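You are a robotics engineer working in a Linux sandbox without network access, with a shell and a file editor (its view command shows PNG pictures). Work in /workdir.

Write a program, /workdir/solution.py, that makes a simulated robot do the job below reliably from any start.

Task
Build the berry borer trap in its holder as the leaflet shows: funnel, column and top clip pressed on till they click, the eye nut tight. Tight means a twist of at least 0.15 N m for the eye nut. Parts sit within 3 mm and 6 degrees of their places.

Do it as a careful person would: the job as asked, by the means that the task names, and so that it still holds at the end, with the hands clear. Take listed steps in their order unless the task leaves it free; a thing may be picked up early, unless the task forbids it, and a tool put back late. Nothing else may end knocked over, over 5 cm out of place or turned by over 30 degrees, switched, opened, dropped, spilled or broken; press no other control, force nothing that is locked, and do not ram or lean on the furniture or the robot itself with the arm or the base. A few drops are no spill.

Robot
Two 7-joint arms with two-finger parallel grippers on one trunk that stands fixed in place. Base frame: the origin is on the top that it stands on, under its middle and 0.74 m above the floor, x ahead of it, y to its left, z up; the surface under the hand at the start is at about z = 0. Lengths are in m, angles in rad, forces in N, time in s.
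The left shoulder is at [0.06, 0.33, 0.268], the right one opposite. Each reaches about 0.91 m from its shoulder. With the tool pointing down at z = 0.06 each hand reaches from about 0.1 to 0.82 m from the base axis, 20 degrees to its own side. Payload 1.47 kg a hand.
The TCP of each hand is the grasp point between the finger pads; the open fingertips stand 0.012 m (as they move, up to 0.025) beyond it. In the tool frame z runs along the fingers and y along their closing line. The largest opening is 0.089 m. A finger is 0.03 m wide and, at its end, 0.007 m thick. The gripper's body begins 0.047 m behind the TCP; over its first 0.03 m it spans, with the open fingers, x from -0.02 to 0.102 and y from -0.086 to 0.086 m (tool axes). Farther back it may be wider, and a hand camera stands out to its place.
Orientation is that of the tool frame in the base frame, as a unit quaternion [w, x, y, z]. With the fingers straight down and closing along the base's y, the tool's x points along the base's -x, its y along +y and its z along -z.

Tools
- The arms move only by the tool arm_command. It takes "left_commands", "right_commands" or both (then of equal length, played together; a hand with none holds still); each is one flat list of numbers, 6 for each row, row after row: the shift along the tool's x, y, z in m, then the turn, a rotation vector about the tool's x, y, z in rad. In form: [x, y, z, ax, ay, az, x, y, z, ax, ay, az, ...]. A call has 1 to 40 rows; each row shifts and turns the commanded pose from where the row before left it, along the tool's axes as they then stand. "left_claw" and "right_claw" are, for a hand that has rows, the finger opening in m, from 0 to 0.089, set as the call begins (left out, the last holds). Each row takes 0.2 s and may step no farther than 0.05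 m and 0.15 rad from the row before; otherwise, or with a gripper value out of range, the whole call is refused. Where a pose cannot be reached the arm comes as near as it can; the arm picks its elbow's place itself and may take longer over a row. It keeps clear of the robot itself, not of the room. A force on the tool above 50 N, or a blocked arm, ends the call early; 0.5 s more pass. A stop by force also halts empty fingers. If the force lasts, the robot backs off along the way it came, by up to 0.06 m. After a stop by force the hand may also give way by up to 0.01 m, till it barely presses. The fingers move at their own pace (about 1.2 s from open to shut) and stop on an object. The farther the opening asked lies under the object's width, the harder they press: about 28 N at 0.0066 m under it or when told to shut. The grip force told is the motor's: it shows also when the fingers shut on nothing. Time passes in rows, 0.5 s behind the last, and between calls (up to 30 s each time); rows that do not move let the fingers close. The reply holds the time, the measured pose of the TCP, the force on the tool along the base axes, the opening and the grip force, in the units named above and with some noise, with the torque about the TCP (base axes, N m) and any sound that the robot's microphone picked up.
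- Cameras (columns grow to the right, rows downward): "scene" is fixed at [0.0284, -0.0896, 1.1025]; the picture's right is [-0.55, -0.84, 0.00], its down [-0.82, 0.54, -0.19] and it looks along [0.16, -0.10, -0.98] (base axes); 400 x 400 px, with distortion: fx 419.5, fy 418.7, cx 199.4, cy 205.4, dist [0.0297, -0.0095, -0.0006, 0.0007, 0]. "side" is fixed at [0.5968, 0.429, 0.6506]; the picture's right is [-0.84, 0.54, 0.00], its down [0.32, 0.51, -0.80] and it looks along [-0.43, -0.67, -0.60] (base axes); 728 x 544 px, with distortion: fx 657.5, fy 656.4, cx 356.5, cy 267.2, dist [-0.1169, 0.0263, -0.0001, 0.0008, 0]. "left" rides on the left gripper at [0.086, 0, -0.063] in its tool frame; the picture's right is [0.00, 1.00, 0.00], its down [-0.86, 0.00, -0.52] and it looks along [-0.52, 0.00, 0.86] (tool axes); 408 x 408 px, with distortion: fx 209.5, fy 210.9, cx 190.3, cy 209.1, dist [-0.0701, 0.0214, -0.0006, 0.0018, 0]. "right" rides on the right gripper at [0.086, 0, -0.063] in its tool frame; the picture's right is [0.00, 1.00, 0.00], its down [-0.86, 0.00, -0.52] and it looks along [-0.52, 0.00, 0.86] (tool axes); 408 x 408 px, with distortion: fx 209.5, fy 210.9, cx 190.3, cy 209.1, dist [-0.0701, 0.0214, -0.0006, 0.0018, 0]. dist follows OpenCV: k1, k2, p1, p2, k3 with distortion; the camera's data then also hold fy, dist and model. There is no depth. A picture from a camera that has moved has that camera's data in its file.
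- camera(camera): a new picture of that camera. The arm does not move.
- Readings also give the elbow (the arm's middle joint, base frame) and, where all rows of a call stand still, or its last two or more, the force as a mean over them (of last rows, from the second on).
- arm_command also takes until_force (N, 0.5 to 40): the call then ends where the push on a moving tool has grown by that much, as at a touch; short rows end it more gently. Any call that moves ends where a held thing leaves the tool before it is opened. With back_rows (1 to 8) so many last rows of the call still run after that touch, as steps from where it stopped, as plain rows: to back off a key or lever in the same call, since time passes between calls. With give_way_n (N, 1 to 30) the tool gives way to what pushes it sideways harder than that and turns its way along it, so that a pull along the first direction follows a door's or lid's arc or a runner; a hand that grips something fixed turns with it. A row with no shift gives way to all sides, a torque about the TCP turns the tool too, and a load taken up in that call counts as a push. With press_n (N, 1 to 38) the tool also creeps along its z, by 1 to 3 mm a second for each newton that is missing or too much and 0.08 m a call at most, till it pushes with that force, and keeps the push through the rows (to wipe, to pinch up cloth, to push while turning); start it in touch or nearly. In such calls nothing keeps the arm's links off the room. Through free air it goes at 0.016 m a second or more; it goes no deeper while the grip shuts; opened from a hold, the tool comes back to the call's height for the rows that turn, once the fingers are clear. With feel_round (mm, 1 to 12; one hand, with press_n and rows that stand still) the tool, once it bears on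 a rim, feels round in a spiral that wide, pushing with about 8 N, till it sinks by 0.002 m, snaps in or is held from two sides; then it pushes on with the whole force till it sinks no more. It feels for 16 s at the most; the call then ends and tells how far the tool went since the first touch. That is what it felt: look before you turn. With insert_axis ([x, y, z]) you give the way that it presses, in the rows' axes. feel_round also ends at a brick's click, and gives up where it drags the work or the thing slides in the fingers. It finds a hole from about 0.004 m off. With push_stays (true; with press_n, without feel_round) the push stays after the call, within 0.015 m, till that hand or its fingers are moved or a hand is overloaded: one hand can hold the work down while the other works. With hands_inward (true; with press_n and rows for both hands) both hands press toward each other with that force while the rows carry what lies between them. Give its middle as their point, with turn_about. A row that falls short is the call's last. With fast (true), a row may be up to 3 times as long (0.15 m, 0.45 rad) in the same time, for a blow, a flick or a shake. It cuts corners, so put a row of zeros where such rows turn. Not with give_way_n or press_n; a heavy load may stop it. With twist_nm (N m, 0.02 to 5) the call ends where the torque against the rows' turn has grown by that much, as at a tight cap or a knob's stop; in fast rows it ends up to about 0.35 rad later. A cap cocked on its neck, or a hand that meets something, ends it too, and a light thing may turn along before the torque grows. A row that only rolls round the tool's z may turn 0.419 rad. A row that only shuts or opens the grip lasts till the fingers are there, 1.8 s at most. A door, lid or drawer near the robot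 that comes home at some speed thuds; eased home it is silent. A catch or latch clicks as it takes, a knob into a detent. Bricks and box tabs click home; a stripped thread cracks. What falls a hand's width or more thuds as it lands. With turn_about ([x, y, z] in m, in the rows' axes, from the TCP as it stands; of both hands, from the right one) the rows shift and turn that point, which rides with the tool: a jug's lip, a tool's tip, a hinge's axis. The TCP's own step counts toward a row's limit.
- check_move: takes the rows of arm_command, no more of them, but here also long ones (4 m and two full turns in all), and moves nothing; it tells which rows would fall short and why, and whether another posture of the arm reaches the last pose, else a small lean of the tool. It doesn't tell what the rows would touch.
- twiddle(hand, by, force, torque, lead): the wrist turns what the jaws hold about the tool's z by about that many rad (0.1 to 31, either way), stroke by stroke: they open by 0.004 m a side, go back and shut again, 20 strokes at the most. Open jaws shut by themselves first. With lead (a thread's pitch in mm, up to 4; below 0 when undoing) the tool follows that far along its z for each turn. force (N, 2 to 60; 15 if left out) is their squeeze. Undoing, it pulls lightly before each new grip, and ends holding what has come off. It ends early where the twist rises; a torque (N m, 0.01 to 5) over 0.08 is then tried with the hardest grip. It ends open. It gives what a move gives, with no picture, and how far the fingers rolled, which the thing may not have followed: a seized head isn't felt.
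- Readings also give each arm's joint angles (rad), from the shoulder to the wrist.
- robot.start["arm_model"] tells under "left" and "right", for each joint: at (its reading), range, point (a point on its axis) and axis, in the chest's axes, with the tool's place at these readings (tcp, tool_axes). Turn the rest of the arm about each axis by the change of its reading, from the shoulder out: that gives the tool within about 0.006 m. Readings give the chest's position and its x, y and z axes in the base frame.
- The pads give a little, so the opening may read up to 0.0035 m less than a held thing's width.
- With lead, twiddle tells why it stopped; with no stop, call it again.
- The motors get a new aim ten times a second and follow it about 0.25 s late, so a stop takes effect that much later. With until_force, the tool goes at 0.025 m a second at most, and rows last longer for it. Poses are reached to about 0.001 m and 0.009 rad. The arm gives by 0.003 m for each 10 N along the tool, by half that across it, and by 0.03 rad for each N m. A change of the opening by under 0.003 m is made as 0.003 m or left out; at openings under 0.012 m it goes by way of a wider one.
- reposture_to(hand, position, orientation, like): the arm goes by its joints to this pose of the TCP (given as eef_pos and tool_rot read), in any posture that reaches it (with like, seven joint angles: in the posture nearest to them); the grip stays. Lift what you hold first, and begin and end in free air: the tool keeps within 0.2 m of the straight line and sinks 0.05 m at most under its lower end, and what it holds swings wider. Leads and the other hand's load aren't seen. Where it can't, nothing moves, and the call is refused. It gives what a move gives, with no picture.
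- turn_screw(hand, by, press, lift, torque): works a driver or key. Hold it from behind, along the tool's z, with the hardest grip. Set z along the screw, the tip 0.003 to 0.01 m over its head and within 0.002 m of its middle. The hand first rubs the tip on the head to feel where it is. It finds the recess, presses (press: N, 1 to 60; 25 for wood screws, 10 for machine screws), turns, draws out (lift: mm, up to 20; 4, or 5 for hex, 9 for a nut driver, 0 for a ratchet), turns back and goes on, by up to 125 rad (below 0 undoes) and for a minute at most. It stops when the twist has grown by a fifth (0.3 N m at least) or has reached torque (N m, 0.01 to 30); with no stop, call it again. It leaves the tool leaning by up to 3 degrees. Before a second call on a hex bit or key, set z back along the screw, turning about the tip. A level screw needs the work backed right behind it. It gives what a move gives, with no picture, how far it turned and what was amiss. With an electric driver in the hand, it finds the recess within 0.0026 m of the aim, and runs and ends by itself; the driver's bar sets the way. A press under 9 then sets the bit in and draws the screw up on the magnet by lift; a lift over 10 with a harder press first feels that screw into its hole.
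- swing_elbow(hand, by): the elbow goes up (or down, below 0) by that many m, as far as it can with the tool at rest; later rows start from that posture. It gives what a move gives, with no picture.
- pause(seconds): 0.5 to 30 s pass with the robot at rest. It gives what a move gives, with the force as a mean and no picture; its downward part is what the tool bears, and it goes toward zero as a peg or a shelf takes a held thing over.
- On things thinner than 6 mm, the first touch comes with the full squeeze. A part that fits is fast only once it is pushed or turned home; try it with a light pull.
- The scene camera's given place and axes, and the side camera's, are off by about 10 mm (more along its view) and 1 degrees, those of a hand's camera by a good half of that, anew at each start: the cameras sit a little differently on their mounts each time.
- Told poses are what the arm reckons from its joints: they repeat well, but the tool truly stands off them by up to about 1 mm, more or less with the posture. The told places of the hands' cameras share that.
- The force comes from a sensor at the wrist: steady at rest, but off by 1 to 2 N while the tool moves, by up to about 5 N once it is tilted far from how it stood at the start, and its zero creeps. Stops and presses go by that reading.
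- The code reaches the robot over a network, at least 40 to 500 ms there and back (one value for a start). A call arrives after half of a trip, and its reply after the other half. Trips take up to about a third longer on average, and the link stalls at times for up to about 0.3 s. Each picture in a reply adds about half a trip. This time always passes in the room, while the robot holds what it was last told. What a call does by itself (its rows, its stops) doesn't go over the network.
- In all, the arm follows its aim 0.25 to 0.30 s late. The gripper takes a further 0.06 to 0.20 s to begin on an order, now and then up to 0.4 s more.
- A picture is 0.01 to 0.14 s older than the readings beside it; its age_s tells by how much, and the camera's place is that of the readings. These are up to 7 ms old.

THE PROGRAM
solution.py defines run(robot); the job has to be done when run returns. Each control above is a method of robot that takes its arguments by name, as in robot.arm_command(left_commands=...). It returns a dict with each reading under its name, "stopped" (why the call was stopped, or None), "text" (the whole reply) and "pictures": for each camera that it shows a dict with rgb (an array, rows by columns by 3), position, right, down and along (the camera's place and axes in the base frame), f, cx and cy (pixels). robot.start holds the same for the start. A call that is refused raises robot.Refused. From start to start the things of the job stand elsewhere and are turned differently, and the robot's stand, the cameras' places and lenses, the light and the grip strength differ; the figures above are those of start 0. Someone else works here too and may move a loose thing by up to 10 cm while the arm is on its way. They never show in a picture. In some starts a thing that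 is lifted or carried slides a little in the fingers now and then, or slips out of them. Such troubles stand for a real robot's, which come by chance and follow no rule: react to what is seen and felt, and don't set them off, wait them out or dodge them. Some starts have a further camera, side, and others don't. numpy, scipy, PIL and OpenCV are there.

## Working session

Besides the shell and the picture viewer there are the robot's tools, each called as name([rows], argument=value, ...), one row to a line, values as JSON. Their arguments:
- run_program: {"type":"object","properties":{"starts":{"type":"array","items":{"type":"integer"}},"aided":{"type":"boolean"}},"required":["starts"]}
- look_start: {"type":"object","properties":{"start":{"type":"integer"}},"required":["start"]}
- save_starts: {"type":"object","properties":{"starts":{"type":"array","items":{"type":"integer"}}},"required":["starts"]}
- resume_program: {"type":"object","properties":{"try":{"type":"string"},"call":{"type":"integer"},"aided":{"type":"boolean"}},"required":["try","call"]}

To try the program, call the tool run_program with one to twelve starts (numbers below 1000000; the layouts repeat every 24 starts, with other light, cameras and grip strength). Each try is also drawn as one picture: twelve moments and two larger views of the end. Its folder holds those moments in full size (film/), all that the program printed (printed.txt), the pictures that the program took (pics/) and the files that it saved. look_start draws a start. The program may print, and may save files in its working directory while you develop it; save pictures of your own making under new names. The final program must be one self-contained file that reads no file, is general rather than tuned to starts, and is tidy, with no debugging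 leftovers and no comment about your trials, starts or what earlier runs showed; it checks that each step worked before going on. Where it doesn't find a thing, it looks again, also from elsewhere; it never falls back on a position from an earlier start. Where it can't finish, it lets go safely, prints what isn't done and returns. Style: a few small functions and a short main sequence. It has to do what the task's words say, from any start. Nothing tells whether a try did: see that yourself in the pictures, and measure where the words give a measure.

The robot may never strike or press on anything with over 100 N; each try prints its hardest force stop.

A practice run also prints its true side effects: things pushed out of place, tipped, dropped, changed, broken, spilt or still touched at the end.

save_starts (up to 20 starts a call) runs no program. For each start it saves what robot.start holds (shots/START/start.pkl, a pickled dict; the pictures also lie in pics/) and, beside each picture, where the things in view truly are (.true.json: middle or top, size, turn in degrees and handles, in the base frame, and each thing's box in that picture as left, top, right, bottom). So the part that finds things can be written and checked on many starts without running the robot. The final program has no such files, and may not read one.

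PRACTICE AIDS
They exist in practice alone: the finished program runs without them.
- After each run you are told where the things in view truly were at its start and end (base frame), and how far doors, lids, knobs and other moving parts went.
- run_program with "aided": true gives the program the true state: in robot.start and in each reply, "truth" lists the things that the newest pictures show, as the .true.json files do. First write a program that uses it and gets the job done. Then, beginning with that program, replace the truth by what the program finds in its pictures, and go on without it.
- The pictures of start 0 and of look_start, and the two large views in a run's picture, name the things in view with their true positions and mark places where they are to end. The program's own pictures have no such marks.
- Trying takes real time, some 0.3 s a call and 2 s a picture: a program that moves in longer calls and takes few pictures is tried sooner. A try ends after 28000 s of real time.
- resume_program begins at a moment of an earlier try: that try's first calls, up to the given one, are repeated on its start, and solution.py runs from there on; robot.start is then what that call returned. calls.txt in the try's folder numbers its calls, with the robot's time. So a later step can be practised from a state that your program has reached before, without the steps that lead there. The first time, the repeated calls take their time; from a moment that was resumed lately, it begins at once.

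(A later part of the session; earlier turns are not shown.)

run_program(starts=[152,153,154,155,157,158,159,161,162,163,164,170])

```text
start 152: the program ran to its end; ended at 936 s after 445 calls; force stops 0; side effects: none; picture: runs/042_start152/film.png
truly, at the start (base frame, m): catch jar middle [0.159, -0.126, 0.031], turned -108.0 degrees; lift strainer middle [-0.006, 0.178, 0.039], turned 160.0 degrees; trap vane middle [0.434, -0.274, 0.04], turned -39.0 degrees; trap vane middle [0.456, -0.246, 0.04], turned -39.0 degrees; trap vane middle [0.479, -0.218, 0.04], turned -39.0 degrees; trap vane middle [0.502, -0.19, 0.04], turned -39.0 degrees; lure vial middle [0.097, -0.067, 0.026], turned 56.0 degrees; rain roof middle [0.609, -0.349, 0.016], turned -151.0 degrees; trap funnel middle [0.124, 0.095, 0.038], turned -72.0 degrees; slotted column middle [0.228, -0.409, 0.018], turned 76.0 degrees; top clip middle [0.354, -0.215, 0.029], turned 73.0 degrees; eye nut middle [-0.008, -0.216, 0.008], turned 96.0 degrees; leaflet middle [0.55, 0.035, 0.133], turned -37.0 degrees
truly, at the end (base frame, m): catch jar middle [0.274, -0.13, 0.039], turned -131.0 degrees; lift strainer middle [0.273, -0.129, 0.051], turned 139.0 degrees; trap vane middle [0.299, -0.101, 0.146], turned 49.0 degrees; trap vane middle [0.246, -0.105, 0.146], turned -41.0 degrees; trap vane middle [0.25, -0.157, 0.146], turned 50.0 degrees; trap vane middle [0.302, -0.154, 0.146], turned -41.0 degrees; lure vial middle [0.274, -0.129, 0.184], turned 29.0 degrees; rain roof middle [0.274, -0.129, 0.219], turned -100.0 degrees; trap funnel middle [0.274, -0.13, 0.098], turned -131.0 degrees; slotted column middle [0.274, -0.13, 0.153], turned 139.0 degrees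; top clip middle [0.274, -0.13, 0.214], turned 49.0 degrees; eye nut middle [0.274, -0.13, 0.253], turned 143.0 degrees; leaflet middle [0.55, 0.035, 0.133], turned -37.0 degrees

start 153: the program ran to its end; ended at 865 s after 436 calls; force stops 0; side effects: none; picture: runs/042_start153/film.png
truly, at the start (base frame, m): catch jar middle [0.16, -0.209, 0.031], turned 161.0 degrees; lift strainer middle [0.324, 0.231, 0.039], turned 172.0 degrees; trap vane middle [0.272, -0.409, 0.04], turned -89.0 degrees; trap vane middle [0.308, -0.408, 0.04], turned -89.0 degrees; trap vane middle [0.344, -0.407, 0.04], turned -89.0 degrees; trap vane middle [0.38, -0.407, 0.04], turned -89.0 degrees; lure vial middle [0.427, -0.49, 0.026], turned -141.0 degrees; rain roof middle [0.384, -0.645, 0.016], turned -171.0 degrees; trap funnel middle [0.208, 0.04, 0.038], turned -82.0 degrees; slotted column middle [0.407, -0.282, 0.018], turned 77.0 degrees; top clip middle [0.339, -0.015, 0.029], turned -35.0 degrees; eye nut middle [0.153, -0.096, 0.008], turned -79.0 degrees; leaflet middle [0.606, -0.247, 0.133], turned -96.0 degrees
truly, at the end (base frame, m): catch jar middle [0.279, -0.194, 0.039], turned 179.0 degrees; lift strainer middle [0.28, -0.194, 0.051], turned 89.0 degrees; trap vane middle [0.279, -0.23, 0.146], turned -91.0 degrees; trap vane middle [0.316, -0.194, 0.146], turned 179.0 degrees; trap vane middle [0.28, -0.156, 0.146], turned -91.0 degrees; trap vane middle [0.242, -0.193, 0.146], turned -1.0 degrees; lure vial middle [0.28, -0.193, 0.184], turned -100.0 degrees; rain roof middle [0.278, -0.194, 0.219], turned -108.0 degrees; trap funnel middle [0.279, -0.194, 0.098], turned -91.0 degrees; slotted column middle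 [0.279, -0.194, 0.153], turned -1.0 degrees; top clip middle [0.279, -0.194, 0.214], turned -1.0 degrees; eye nut middle [0.279, -0.194, 0.253], turned 15.0 degrees
the left hand got no hold of the lift strainer
the lift strainer is not where it was

start 154: the program ran to its end; ended at 934 s after 447 calls; force stops 0; side effects: none; picture: runs/042_start154/film.png
truly, at the start (base frame, m): catch jar middle [0.227, -0.034, 0.031], turned 130.0 degrees; lift strainer middle [0.25, -0.311, 0.039], turned 85.0 degrees; trap vane middle [0.243, -0.395, 0.04], turned -89.0 degrees; trap vane middle [0.279, -0.394, 0.04], turned -89.0 degrees; trap vane middle [0.315, -0.393, 0.04], turned -89.0 degrees; trap vane middle [0.351, -0.392, 0.04], turned -89.0 degrees; lure vial middle [0.163, -0.575, 0.026], turned -48.0 degrees; rain roof middle [0.473, -0.501, 0.016], turned -82.0 degrees; trap funnel middle [0.243, 0.094, 0.038], turned 87.0 degrees; slotted column middle [0.371, -0.222, 0.018], turned -179.0 degrees; top clip middle [0.129, -0.076, 0.029], turned 109.0 degrees; eye nut middle [0.028, 0.077, 0.008], turned 0.0 degrees; leaflet middle [0.544, -0.179, 0.133], turned -84.0 degrees
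truly, at the end (base frame, m): catch jar middle [0.249, -0.179, 0.039], turned 90.0 degrees; lift strainer middle [0.249, -0.18, 0.051], turned 89.0 degrees; trap vane middle [0.286, -0.179, 0.146], turned 179.0 degrees; trap vane middle [0.249, -0.143, 0.146], turned -89.0 degrees; trap vane middle [0.212, -0.179, 0.146], turned 0.0 degrees; trap vane middle [0.249, -0.217, 0.146], turned 90.0 degrees; lure vial middle [0.249, -0.179, 0.184], turned 66.0 degrees; rain roof middle [0.249, -0.179, 0.219], turned -37.0 degrees; trap funnel middle [0.249, -0.179, 0.098], turned 90.0 degrees; slotted column middle [0.249, -0.179, 0.153], turned -90.0 degrees; top clip middle [0.249, -0.179, 0.214], turned 90.0 degrees; eye nut middle [0.249, -0.179, 0.253], turned 164.0 degrees
the left hand did not get there (out of reach)

start 155: the program ran to its end; ended at 838 s after 418 calls; force stops 0; side effects: none; picture: runs/042_start155/film.png
truly, at the start (base frame, m): catch jar middle [0.442, -0.101, 0.031], turned -88.0 degrees; lift strainer middle [0.169, -0.273, 0.039], turned -102.0 degrees; trap vane middle [0.341, -0.378, 0.04], turned -84.0 degrees; trap vane middle [0.377, -0.374, 0.04], turned -84.0 degrees; trap vane middle [0.413, -0.37, 0.04], turned -84.0 degrees; trap vane middle [0.449, -0.366, 0.04], turned -84.0 degrees; lure vial middle [0.207, -0.209, 0.026], turned -48.0 degrees; rain roof middle [0.42, -0.542, 0.016], turned -112.0 degrees; trap funnel middle [0.325, 0.1, 0.038], turned -110.0 degrees; slotted column middle [0.465, -0.001, 0.018], turned 91.0 degrees; top clip middle [0.124, -0.121, 0.029], turned -113.0 degrees; eye nut middle [0.415, 0.283, 0.008], turned -11.0 degrees; leaflet middle [0.667, -0.193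, 0.133], turned -72.0 degrees
truly, at the end (base frame, m): catch jar middle [0.329, -0.163, 0.039], turned -85.0 degrees; lift strainer middle [0.329, -0.164, 0.051], turned -85.0 degrees; trap vane middle [0.292, -0.167, 0.146], turned 5.0 degrees; trap vane middle [0.332, -0.2, 0.146], turned -86.0 degrees; trap vane middle [0.366, -0.16, 0.146], turned 5.0 degrees; trap vane middle [0.325, -0.127, 0.146], turned -85.0 degrees; lure vial middle [0.328, -0.163, 0.184], turned -75.0 degrees; rain roof middle [0.329, -0.163, 0.219], turned -62.0 degrees; trap funnel middle [0.329, -0.163, 0.098], turned -175.0 degrees; slotted column middle [0.329, -0.163, 0.153], turned 95.0 degrees; top clip middle [0.329, -0.163, 0.214], turned -85.0 degrees; eye nut middle [0.329, -0.163, 0.253], turned 72.0 degrees

start 157: the program ran to its end; ended at 825 s after 405 calls; force stops 0; side effects: none; picture: runs/042_start157/film.png
truly, at the start (base frame, m): catch jar middle [0.356, -0.125, 0.031], turned -83.0 degrees; lift strainer middle [0.377, 0.156, 0.039], turned -170.0 degrees; trap vane middle [0.238, -0.235, 0.04], turned -94.0 degrees; trap vane middle [0.274, -0.238, 0.04], turned -94.0 degrees; trap vane middle [0.31, -0.24, 0.04], turned -94.0 degrees; trap vane middle [0.346, -0.243, 0.04], turned -94.0 degrees; lure vial middle [0.371, -0.032, 0.026], turned -67.0 degrees; rain roof middle [0.357, -0.426, 0.016], turned 176.0 degrees; trap funnel middle [0.161, 0.107, 0.038], turned 62.0 degrees; slotted column middle [0.359, 0.048, 0.018], turned 108.0 degrees; top clip middle [0.059, -0.159, 0.029], turned 135.0 degrees; eye nut middle [0.344, 0.254, 0.008], turned 133.0 degrees; leaflet middle [0.572, 0.09, 0.133], turned -85.0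 degrees
truly, at the end (base frame, m): catch jar middle [0.264, -0.022, 0.039], turned -96.0 degrees; lift strainer middle [0.265, -0.022, 0.051], turned 174.0 degrees; trap vane middle [0.301, -0.025, 0.146], turned -6.0 degrees; trap vane middle [0.261, -0.059, 0.146], turned -96.0 degrees; trap vane middle [0.228, -0.018, 0.146], turned -6.0 degrees; trap vane middle [0.268, 0.015, 0.146], turned -96.0 degrees; lure vial middle [0.265, -0.021, 0.184], turned -62.0 degrees; rain roof middle [0.264, -0.022, 0.219], turned -100.0 degrees; trap funnel middle [0.264, -0.022, 0.098], turned 84.0 degrees; slotted column middle [0.264, -0.022, 0.153], turned 174.0 degrees; top clip middle [0.264, -0.022, 0.214], turned 175.0 degrees; eye nut middle [0.264, -0.022, 0.253], turned 28.0 degrees
the right hand did not get there (out of reach)

start 158: the program ran to its end; ended at 876 s after 418 calls; force stops 0; side effects: none; picture: runs/042_start158/film.png
truly, at the start (base frame, m): catch jar middle [0.428, -0.114, 0.031], turned 58.0 degrees; lift strainer middle [0.197, 0.153, 0.039], turned -118.0 degrees; trap vane middle [0.273, -0.444, 0.04], turned -86.0 degrees; trap vane middle [0.308, -0.441, 0.04], turned -86.0 degrees; trap vane middle [0.344, -0.439, 0.04], turned -86.0 degrees; trap vane middle [0.38, -0.436, 0.04], turned -86.0 degrees; lure vial middle [0.087, -0.188, 0.026], turned -90.0 degrees; rain roof middle [0.535, -0.538, 0.016], turned -100.0 degrees; trap funnel middle [0.277, -0.083, 0.038], turned 171.0 degrees; slotted column middle [0.362, -0.271, 0.018], turned -149.0 degrees; top clip middle [0.427, -0.357, 0.029], turned -66.0 degrees; eye nut middle [0.124, -0.054, 0.008], turned -86.0 degrees; leaflet middle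 [0.606, -0.188, 0.133], turned -89.0 degrees; basket middle [0.277, -1.07, 0.018], turned -86.0 degrees
truly, at the end (base frame, m): catch jar middle [0.268, -0.229, 0.039], turned 3.0 degrees; lift strainer middle [0.269, -0.229, 0.051], turned 2.0 degrees; trap vane middle [0.267, -0.191, 0.146], turned 93.0 degrees; trap vane middle [0.305, -0.227, 0.146], turned 3.0 degrees; trap vane middle [0.27, -0.266, 0.146], turned -87.0 degrees; trap vane middle [0.232, -0.23, 0.146], turned 3.0 degrees; lure vial middle [0.268, -0.228, 0.184], turned -73.0 degrees; rain roof middle [0.269, -0.228, 0.219], turned -53.0 degrees; trap funnel middle [0.268, -0.229, 0.098], turned 93.0 degrees; slotted column middle [0.268, -0.229, 0.153], turned 93.0 degrees; top clip middle [0.268, -0.229, 0.214], turned 3.0 degrees; eye nut middle [0.268, -0.229, 0.253], turned -54.0 degrees

start 159: the program ran to its end; ended at 851 s after 419 calls; force stops 0; side effects: none; picture: runs/042_start159/film.png
truly, at the start (base frame, m): catch jar middle [0.332, -0.027, 0.031], turned -110.0 degrees; lift strainer middle [0.196, 0.026, 0.039], turned 171.0 degrees; trap vane middle [0.256, -0.404, 0.04], turned -90.0 degrees; trap vane middle [0.292, -0.404, 0.04], turned -90.0 degrees; trap vane middle [0.328, -0.404, 0.04], turned -90.0 degrees; trap vane middle [0.364, -0.404, 0.04], turned -90.0 degrees; lure vial middle [0.388, -0.24, 0.026], turned -129.0 degrees; rain roof middle [0.259, -0.554, 0.016], turned -10.0 degrees; trap funnel middle [0.34, 0.127, 0.038], turned -92.0 degrees; slotted column middle [0.404, -0.508, 0.018], turned -162.0 degrees; top clip middle [0.124, -0.094, 0.029], turned -157.0 degrees; eye nut middle [0.229, -0.047, 0.008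], turned 156.0 degrees; leaflet middle [0.588, -0.158, 0.133], turned -84.0 degrees
truly, at the end (base frame, m): catch jar middle [0.268, -0.189, 0.039], turned -91.0 degrees; lift strainer middle [0.268, -0.189, 0.051], turned 179.0 degrees; trap vane middle [0.305, -0.19, 0.146], turned 178.0 degrees; trap vane middle [0.267, -0.225, 0.146], turned 89.0 degrees; trap vane middle [0.231, -0.188, 0.146], turned -2.0 degrees; trap vane middle [0.269, -0.152, 0.146], turned -92.0 degrees; lure vial middle [0.267, -0.189, 0.184], turned -137.0 degrees; rain roof middle [0.269, -0.188, 0.219], turned 51.0 degrees; trap funnel middle [0.268, -0.189, 0.098], turned -92.0 degrees; slotted column middle [0.268, -0.189, 0.153], turned -2.0 degrees; top clip middle [0.268, -0.189, 0.214], turned 178.0 degrees; eye nut middle [0.268, -0.189, 0.253], turned 15.0 degrees

start 161: the program ran to its end; ended at 1058 s after 548 calls; force stops 0; side effects: none; picture: runs/042_start161/film.png
truly, at the start (base frame, m): catch jar middle [0.376, 0.128, 0.031], turned -146.0 degrees; lift strainer middle [0.326, -0.05, 0.039], turned -96.0 degrees; trap vane middle [0.243, -0.387, 0.04], turned -93.0 degrees; trap vane middle [0.279, -0.389, 0.04], turned -93.0 degrees; trap vane middle [0.315, -0.39, 0.04], turned -93.0 degrees; trap vane middle [0.351, -0.392, 0.04], turned -93.0 degrees; lure vial middle [0.193, -0.087, 0.026], turned -66.0 degrees; rain roof middle [0.111, -0.501, 0.016], turned 23.0 degrees; trap funnel middle [0.135, 0.122, 0.038], turned -97.0 degrees; slotted column middle [0.328, -0.28, 0.018], turned 116.0 degrees; top clip middle [0.251, -0.002, 0.029], turned 163.0 degrees; eye nut middle [0.353, 0.211, 0.008], turned 96.0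 degrees; leaflet middle [0.57, -0.098, 0.133], turned -83.0 degrees
truly, at the end (base frame, m): catch jar middle [0.264, -0.173, 0.039], turned 176.0 degrees; lift strainer middle [0.265, -0.173, 0.051], turned -92.0 degrees; trap vane middle [0.261, -0.21, 0.146], turned 86.0 degrees; trap vane middle [0.302, -0.176, 0.146], turned 175.0 degrees; trap vane middle [0.267, -0.135, 0.146], turned -94.0 degrees; trap vane middle [0.227, -0.17, 0.146], turned -5.0 degrees; lure vial middle [0.265, -0.173, 0.184], turned -107.0 degrees; rain roof middle [0.264, -0.173, 0.219], turned 132.0 degrees; trap funnel middle [0.264, -0.173, 0.098], turned 175.0 degrees; slotted column middle [0.264, -0.173, 0.153], turned -5.0 degrees; top clip middle [0.264, -0.173, 0.214], turned 175.0 degrees; eye nut middle [0.264, -0.173, 0.253], turned -15.0 degrees
the vane is not where it was
the vane is not where it was
the vane is not where it was
the vane is not where it was

start 162: the program ran to its end; ended at 848 s after 427 calls; force stops 0; side effects: none; picture: runs/042_start162/film.png
truly, at the start (base frame, m): catch jar middle [0.134, -0.077, 0.031], turned 42.0 degrees; lift strainer middle [0.297, 0.131, 0.039], turned -10.0 degrees; trap vane middle [0.27, -0.287, 0.04], turned -88.0 degrees; trap vane middle [0.306, -0.286, 0.04], turned -88.0 degrees; trap vane middle [0.342, -0.285, 0.04], turned -88.0 degrees; trap vane middle [0.378, -0.284, 0.04], turned -88.0 degrees; lure vial middle [0.374, -0.073, 0.026], turned -30.0 degrees; rain roof middle [0.219, -0.431, 0.016], turned -114.0 degrees; trap funnel middle [0.074, 0.149, 0.038], turned 10.0 degrees; slotted column middle [0.511, -0.269, 0.018], turned 115.0 degrees; top clip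 middle [0.242, -0.179, 0.029], turned -163.0 degrees; eye nut middle [0.318, 0.022, 0.008], turned 70.0 degrees; leaflet middle [0.569, 0.046, 0.133], turned -93.0 degrees
truly, at the end (base frame, m): catch jar middle [0.275, -0.071, 0.039], turned 90.0 degrees; lift strainer middle [0.275, -0.071, 0.051], turned 1.0 degrees; trap vane middle [0.275, -0.109, 0.146], turned -90.0 degrees; trap vane middle [0.238, -0.071, 0.146], turned 0.0 degrees; trap vane middle [0.275, -0.034, 0.146], turned -90.0 degrees; trap vane middle [0.313, -0.071, 0.146], turned 0.0 degrees; lure vial middle [0.275, -0.072, 0.184], turned -31.0 degrees; rain roof middle [0.275, -0.072, 0.219], turned -23.0 degrees; trap funnel middle [0.275, -0.071, 0.098], turned 0.0 degrees; slotted column middle [0.275, -0.071, 0.153], turned 90.0 degrees; top clip middle [0.275, -0.071, 0.214], turned -179.0 degrees; eye nut middle [0.275, -0.071, 0.253], turned 125.0 degrees

start 163: the program ran to its end; ended at 1031 s after 519 calls; force stops 0; side effects: none; picture: runs/042_start163/film.png
truly, at the start (base frame, m): catch jar middle [0.423, -0.217, 0.031], turned -54.0 degrees; lift strainer middle [0.141, -0.089, 0.039], turned -77.0 degrees; trap vane middle [0.496, -0.304, 0.04], turned -39.0 degrees; trap vane middle [0.518, -0.275, 0.04], turned -39.0 degrees; trap vane middle [0.541, -0.247, 0.04], turned -39.0 degrees; trap vane middle [0.564, -0.219, 0.04], turned -39.0 degrees; lure vial middle [0.57, -0.159, 0.026], turned 142.0 degrees; rain roof middle [0.433, -0.41, 0.016], turned 28.0 degrees; trap funnel middle [0.07, 0.126, 0.038], turned 125.0 degrees; slotted column middle [0.472, -0.116, 0.018], turned 20.0 degrees; top clip middle [0.691, -0.337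, 0.029], turned -160.0 degrees; eye nut middle [0.356, -0.047, 0.008], turned -60.0 degrees; leaflet middle [0.524, 0.063, 0.133], turned -40.0 degrees
truly, at the end (base frame, m): catch jar middle [0.335, -0.16, 0.039], turned -40.0 degrees; lift strainer middle [0.334, -0.16, 0.051], turned -40.0 degrees; trap vane middle [0.359, -0.132, 0.146], turned 51.0 degrees; trap vane middle [0.307, -0.136, 0.146], turned 141.0 degrees; trap vane middle [0.311, -0.189, 0.146], turned -130.0 degrees; trap vane middle [0.364, -0.184, 0.146], turned -40.0 degrees; lure vial middle [0.335, -0.16, 0.184], turned 173.0 degrees; rain roof middle [0.335, -0.16, 0.219], turned 69.0 degrees; trap funnel middle [0.335, -0.16, 0.098], turned 50.0 degrees; slotted column middle [0.335, -0.16, 0.153], turned 140.0 degrees; top clip middle [0.335, -0.16, 0.214], turned -130.0 degrees; eye nut middle [0.335, -0.16, 0.253], turned 69.0 degrees; leaflet middle [0.524, 0.063, 0.133], turned -40.0 degrees
the funnel is not where it was
the right hand got no hold of the funnel
the funnel is not where it was
the vane is not where it was

start 164: the program ran to its end; ended at 863 s after 427 calls; force stops 0; side effects: none; picture: runs/042_start164/film.png
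truly, at the start (base frame, m): catch jar middle [0.202, -0.062, 0.031], turned 160.0 degrees; lift strainer middle [0.447, -0.28, 0.039], turned -103.0 degrees; trap vane middle [0.273, -0.467, 0.04], turned -92.0 degrees; trap vane middle [0.309, -0.469, 0.04], turned -92.0 degrees; trap vane middle [0.345, -0.47, 0.04], turned -92.0 degrees; trap vane middle [0.381, -0.471, 0.04], turned -92.0 degrees; lure vial middle [0.356, -0.251, 0.026], turned -158.0 degrees; rain roof middle [0.268, -0.636, 0.016], turned -87.0 degrees; trap funnel middle [0.324, 0.086, 0.038], turned -83.0 degrees; slotted column middle [0.422, -0.149, 0.018], turned 25.0 degrees; top clip middle [0.412, -0.355, 0.029], turned -22.0 degrees; eye nut middle [0.402, -0.066, 0.008], turned 70.0 degrees; leaflet middle [0.626, -0.335, 0.133], turned -86.0 degrees
truly, at the end (base frame, m): catch jar middle [0.291, -0.253, 0.039], turned 176.0 degrees; lift strainer middle [0.292, -0.253, 0.051], turned -94.0 degrees; trap vane middle [0.289, -0.29, 0.146], turned -94.0 degrees; trap vane middle [0.254, -0.251, 0.146], turned -4.0 degrees; trap vane middle [0.294, -0.216, 0.146], turned -94.0 degrees; trap vane middle [0.329, -0.256, 0.146], turned -4.0 degrees; lure vial middle [0.291, -0.253, 0.184], turned 76.0 degrees; rain roof middle [0.292, -0.253, 0.219], turned -28.0 degrees; trap funnel middle [0.291, -0.253, 0.098], turned -94.0 degrees; slotted column middle [0.291, -0.253, 0.153], turned 86.0 degrees; top clip middle [0.291, -0.253, 0.214], turned -4.0 degrees; eye nut middle [0.291, -0.253, 0.253], turned 74.0 degrees

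start 170: the program ran to its end; ended at 860 s after 445 calls; force stops 0; side effects: none; picture: runs/042_start170/film.png
truly, at the start (base frame, m): catch jar middle [0.054, 0.123, 0.031], turned -124.0 degrees; lift strainer middle [0.231, -0.133, 0.039], turned -46.0 degrees; trap vane middle [0.271, -0.454, 0.04], turned -91.0 degrees; trap vane middle [0.307, -0.454, 0.04], turned -91.0 degrees; trap vane middle [0.343, -0.455, 0.04], turned -91.0 degrees; trap vane middle [0.379, -0.456, 0.04], turned -91.0 degrees; lure vial middle [0.222, -0.247, 0.026], turned 33.0 degrees; rain roof middle [0.307, -0.609, 0.016], turned 71.0 degrees; trap funnel middle [0.374, 0.024, 0.038], turned -143.0 degrees; slotted column middle [0.386, -0.335, 0.018], turned -73.0 degrees; top clip middle [0.41, -0.201, 0.029], turned -16.0 degrees; eye nut middle [0.085, 0.03, 0.008], turned 1.0 degrees; leaflet middle [0.599, -0.317, 0.133], turned -83.0 degrees
truly, at the end (base frame, m): catch jar middle [0.287, -0.239, 0.039], turned -3.0 degrees; lift strainer middle [0.288, -0.238, 0.051], turned -4.0 degrees; trap vane middle [0.289, -0.202, 0.146], turned 87.0 degrees; trap vane middle [0.324, -0.241, 0.146], turned -3.0 degrees; trap vane middle [0.285, -0.276, 0.146], turned -93.0 degrees; trap vane middle [0.25, -0.237, 0.146], turned -3.0 degrees; lure vial middle [0.288, -0.238, 0.184], turned 54.0 degrees; rain roof middle [0.288, -0.239, 0.219], turned 143.0 degrees; trap funnel middle [0.287, -0.239, 0.098], turned 177.0 degrees; slotted column middle [0.287, -0.239, 0.153], turned -93.0 degrees; top clip middle [0.287, -0.239, 0.214], turned -3.0 degrees; eye nut middle [0.287, -0.239, 0.253], turned 13.0 degrees
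the left hand got no hold of the lure vial
```

```bash
cd /workdir && cat build.sh && ./build.sh final && wc solution.py && sed -n 1,200p solution.py
```

```text
#!/bin/bash
# usage: build.sh [final | "python lines" [extra files]]
cd /workdir; cat src/[a-y]_*.py > solution.py
if [ "$1" != final ]; then cat dev/harness.py >> solution.py; for f in "${@:2}"; do cat $f >> solution.py; done; echo "$1" >> solution.py; fi
python3 -c "import solution" && wc -l solution.py; rm -rf __pycache__
1792 solution.py
 1792 11457 92048 solution.py
"""Build the berry borer trap in its holder.

Every thing is a small solid model whose edges are fitted to the pictures of the hand cameras.
One hand sets a part while the other watches from the side, so the part is aligned to its seat
as both are seen; a part that lies the wrong way round is passed from hand to hand.
"""
import copy
import itertools
from dataclasses import dataclass
from functools import cached_property
from operator import itemgetter

import cv2
import numpy as np
from scipy import ndimage
from scipy.sparse.csgraph import dijkstra
from scipy.spatial.distance import cdist
from scipy.spatial.transform import Rotation

PI = np.pi
MM = 0.001
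DEG = PI / 180
X, Y, Z = np.eye(3)
FIRST = itemgetter(0)


class Trouble(Exception):
    """A step did not go as planned."""


# ---------------------------------------------------------------- poses (4 x 4 matrices, or stacks of them)

def unit(v):
    return v / np.linalg.norm(v, axis=-1, keepdims=True)


def pose(position=(0, 0, 0), turn=(0, 0, 0)):
    """The pose at a position, turned by a rotation vector or a rotation matrix."""
    T = np.eye(4)
    T[:3, :3] = turn if np.ndim(turn) == 2 else cv2.Rodrigues(np.array(turn, float))[0]
    T[:3, 3] = position
    return T


def shift(x=0.0, y=0.0, z=0.0):
    return pose((x, y, z))


def spin(axis, angle):
    return pose(turn=axis * angle)


def spins(count):
    return np.array([spin(Z, 2 * PI * k / count) for k in range(count)])


inv = np.linalg.inv


def apply(T, points):
    return points @ T[:3, :3].T + T[:3, 3]


def turn_of(T):
    return Rotation.from_matrix(T[..., :3, :3]).as_rotvec()


def lean_of(T, upright=Z):
    """The angle between a pose's z axis and a direction."""
    return np.arccos(np.clip(T[..., :3, 2] @ upright, -1, 1))


def gap(A, B):
    """Distance and angle between two poses."""
    distance, chord = np.linalg.norm((A - B)[..., :3, 3], axis=-1), np.linalg.norm((A - B)[..., :3, :3], axis=(-2, -1))
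    return distance, 2 * np.arcsin(np.minimum(chord / 8 ** 0.5, 1))


def is_near(A, B):
    """Whether a hand may go from one pose to another without a new plan."""
    distance, angle = gap(A, B)
    return distance < 0.02 and angle < 0.2


def between(A, B, share):
    """The pose that share of the straight way from A to B."""
    return pose(A[:3, 3] + share * (B[:3, 3] - A[:3, 3]), (A @ pose(turn=share * turn_of(inv(A) @ B)))[:3, :3])


DOWN = spin(X, PI)


# ---------------------------------------------------------------- solids

def polygon(corners):
    angles = np.arange(corners) * 2 * PI / corners
    return np.c_[np.cos(angles), np.sin(angles)] / 2


SQUARE, ROUND, DISC = np.array([[1, -1], [1, 1], [-1, 1], [-1, -1]]) / 2, polygon(24), polygon(48)


def loft(outline, *levels):
    """A convex solid: an outline, scaled and lifted by each (size, z) of levels. Sizes in mm."""
    return np.array([np.c_[outline * size, np.full(len(outline), z)] for size, z in levels]) * MM


def box(x, y, z):
    """A box between the given bounds, in mm."""
    return loft(SQUARE * [x[1] - x[0], y[1] - y[0]] + [sum(x) / 2, sum(y) / 2], (1, z[0]), (1, z[1]))


def fourfold(*solids):
    return [apply(turn, solid) for turn in spins(4) for solid in solids]


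def tube(outer, inner, z):
    return fourfold(box((inner / 2, outer / 2), (-outer / 2, outer / 2), z))


def hoop(radius, thickness, z):
    """A ring that stands in the x-z plane, as twelve straight pieces."""
    section = loft(polygon(12), (thickness, 0))[0] + radius * MM * X
    sections = [apply(shift(z=z * MM) @ spin(Y, -k * PI / 6), section) for k in range(13)]
    return [np.array(pair) for pair in zip(sections, sections[1:])]


def bounding_planes(solid):
    """The planes (normal, offset) of a solid's bottom, its sides and its top."""
    ahead = np.roll(solid, -1, 1)
    sides = np.cross(ahead[:-1] - solid[1:], ahead[1:] - solid[:-1]).reshape(-1, 3)
    caps = np.cross(solid[[0, -1], 1] - solid[[0, -1], 0], solid[[0, -1], 2] - solid[[0, -1], 1])
    normals = unit(np.vstack([-caps[0], sides, caps[1]]))
    return np.c_[normals, (normals @ solid.reshape(-1, 3).T).max(1)]


def edges_of(solid):
    """Each edge as (from, to, index of one face, index of the other)."""
    rings, corners = solid.shape[:2]

    def face(ring, corner):
        return min(1 + ring * corners + corner % corners, 1 + (rings - 1) * corners) if ring >= 0 else 0

    for ring, corner in itertools.product(range(rings), range(corners)):
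        yield solid[ring, corner], solid[ring, (corner + 1) % corners], face(ring - 1, corner), face(ring, corner)
        if ring < rings - 1:
            yield solid[ring, corner], solid[ring + 1, corner], face(ring, corner - 1), face(ring, corner)


class Shape:
    """A union of convex solids."""

    def __init__(self, *solids):
        self.solids = solids
        planes = [bounding_planes(solid) for solid in solids]
        self.normals, self.offsets = np.vstack(planes)[:, :3], np.vstack(planes)[:, 3]
        self.starts = np.cumsum([0] + [len(p) for p in planes[:-1]])
        self.corners = np.vstack([solid.reshape(-1, 3) for solid in solids])
        self.low, self.high = self.corners.min(0), self.corners.max(0)
        self.middle, self.radius = (self.low + self.high) / 2, np.linalg.norm(self.high - self.low) / 2

    def box_distance(self, points):
        x, y, z = outside = np.abs(points - self.middle).T - (self.high - self.middle)[:, None]
        return np.sqrt((np.maximum(outside, 0) ** 2).sum(0)) + np.minimum(np.maximum(x, np.maximum(y, z)), 0)

    def distance(self, points):
        """A close lower bound of each point's distance, below zero inside."""
        return np.maximum.reduceat(points @ self.normals.T - self.offsets, self.starts, axis=1).min(1)

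    def hides(self, points, eye, margin):
        """Whether the shape, grown by a margin, lies between each point and the eye."""
        rate = (eye - points) @ self.normals.T + 1e-12
        share = (self.offsets + margin - points @ self.normals.T) / rate
        enter = np.maximum.reduceat(np.where(rate < 0, share, 0), self.starts, axis=1)
        leave = np.minimum.reduceat(np.where(rate > 0, share, 1), self.starts, axis=1)
        return (np.maximum(enter, 0) < np.minimum(leave, 1)).any(1)

    @cached_property
    def edges(self):
        """Points along the free edges, each with its edge's direction and the normals of its two faces."""
        samples = []
        for solid, start in zip(self.solids, self.starts):
            for a, b, i, j in edges_of(solid):
                count = max(1, round(np.linalg.norm(b - a) / (1 * MM + self.radius / 40)))
                faces = self.normals[start + i], self.normals[start + j]
                samples += [(a + (b - a) * (k + 0.5) / count, unit(b - a), *faces) for k in range(count)]
        points, _, first, second = samples = np.array(samples).transpose(1, 0, 2)
        free = [self.distance(points + 0.2 * MM * (one - 0.4 * other)) > 0
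                for one, other in ((first, second), (second, first))]
        return samples[:, free[0] & free[1]]

    def outline(self, eye):
        """The edge points that show from the eye as a contour or a sharp crease, and their directions."""
        points, along, first, second = self.edges
        a, b = ((eye - points) * first).sum(1), ((eye - points) * second).sum(1)
        crease = (np.minimum(a, b) > 0) & ((first * second).sum(1) < 0.5)
        index = np.flatnonzero((a * b < 0) | crease)
        index = index[~self.hides(points[index], eye, -0.1 * MM)]
        return points[index], along[index]
```

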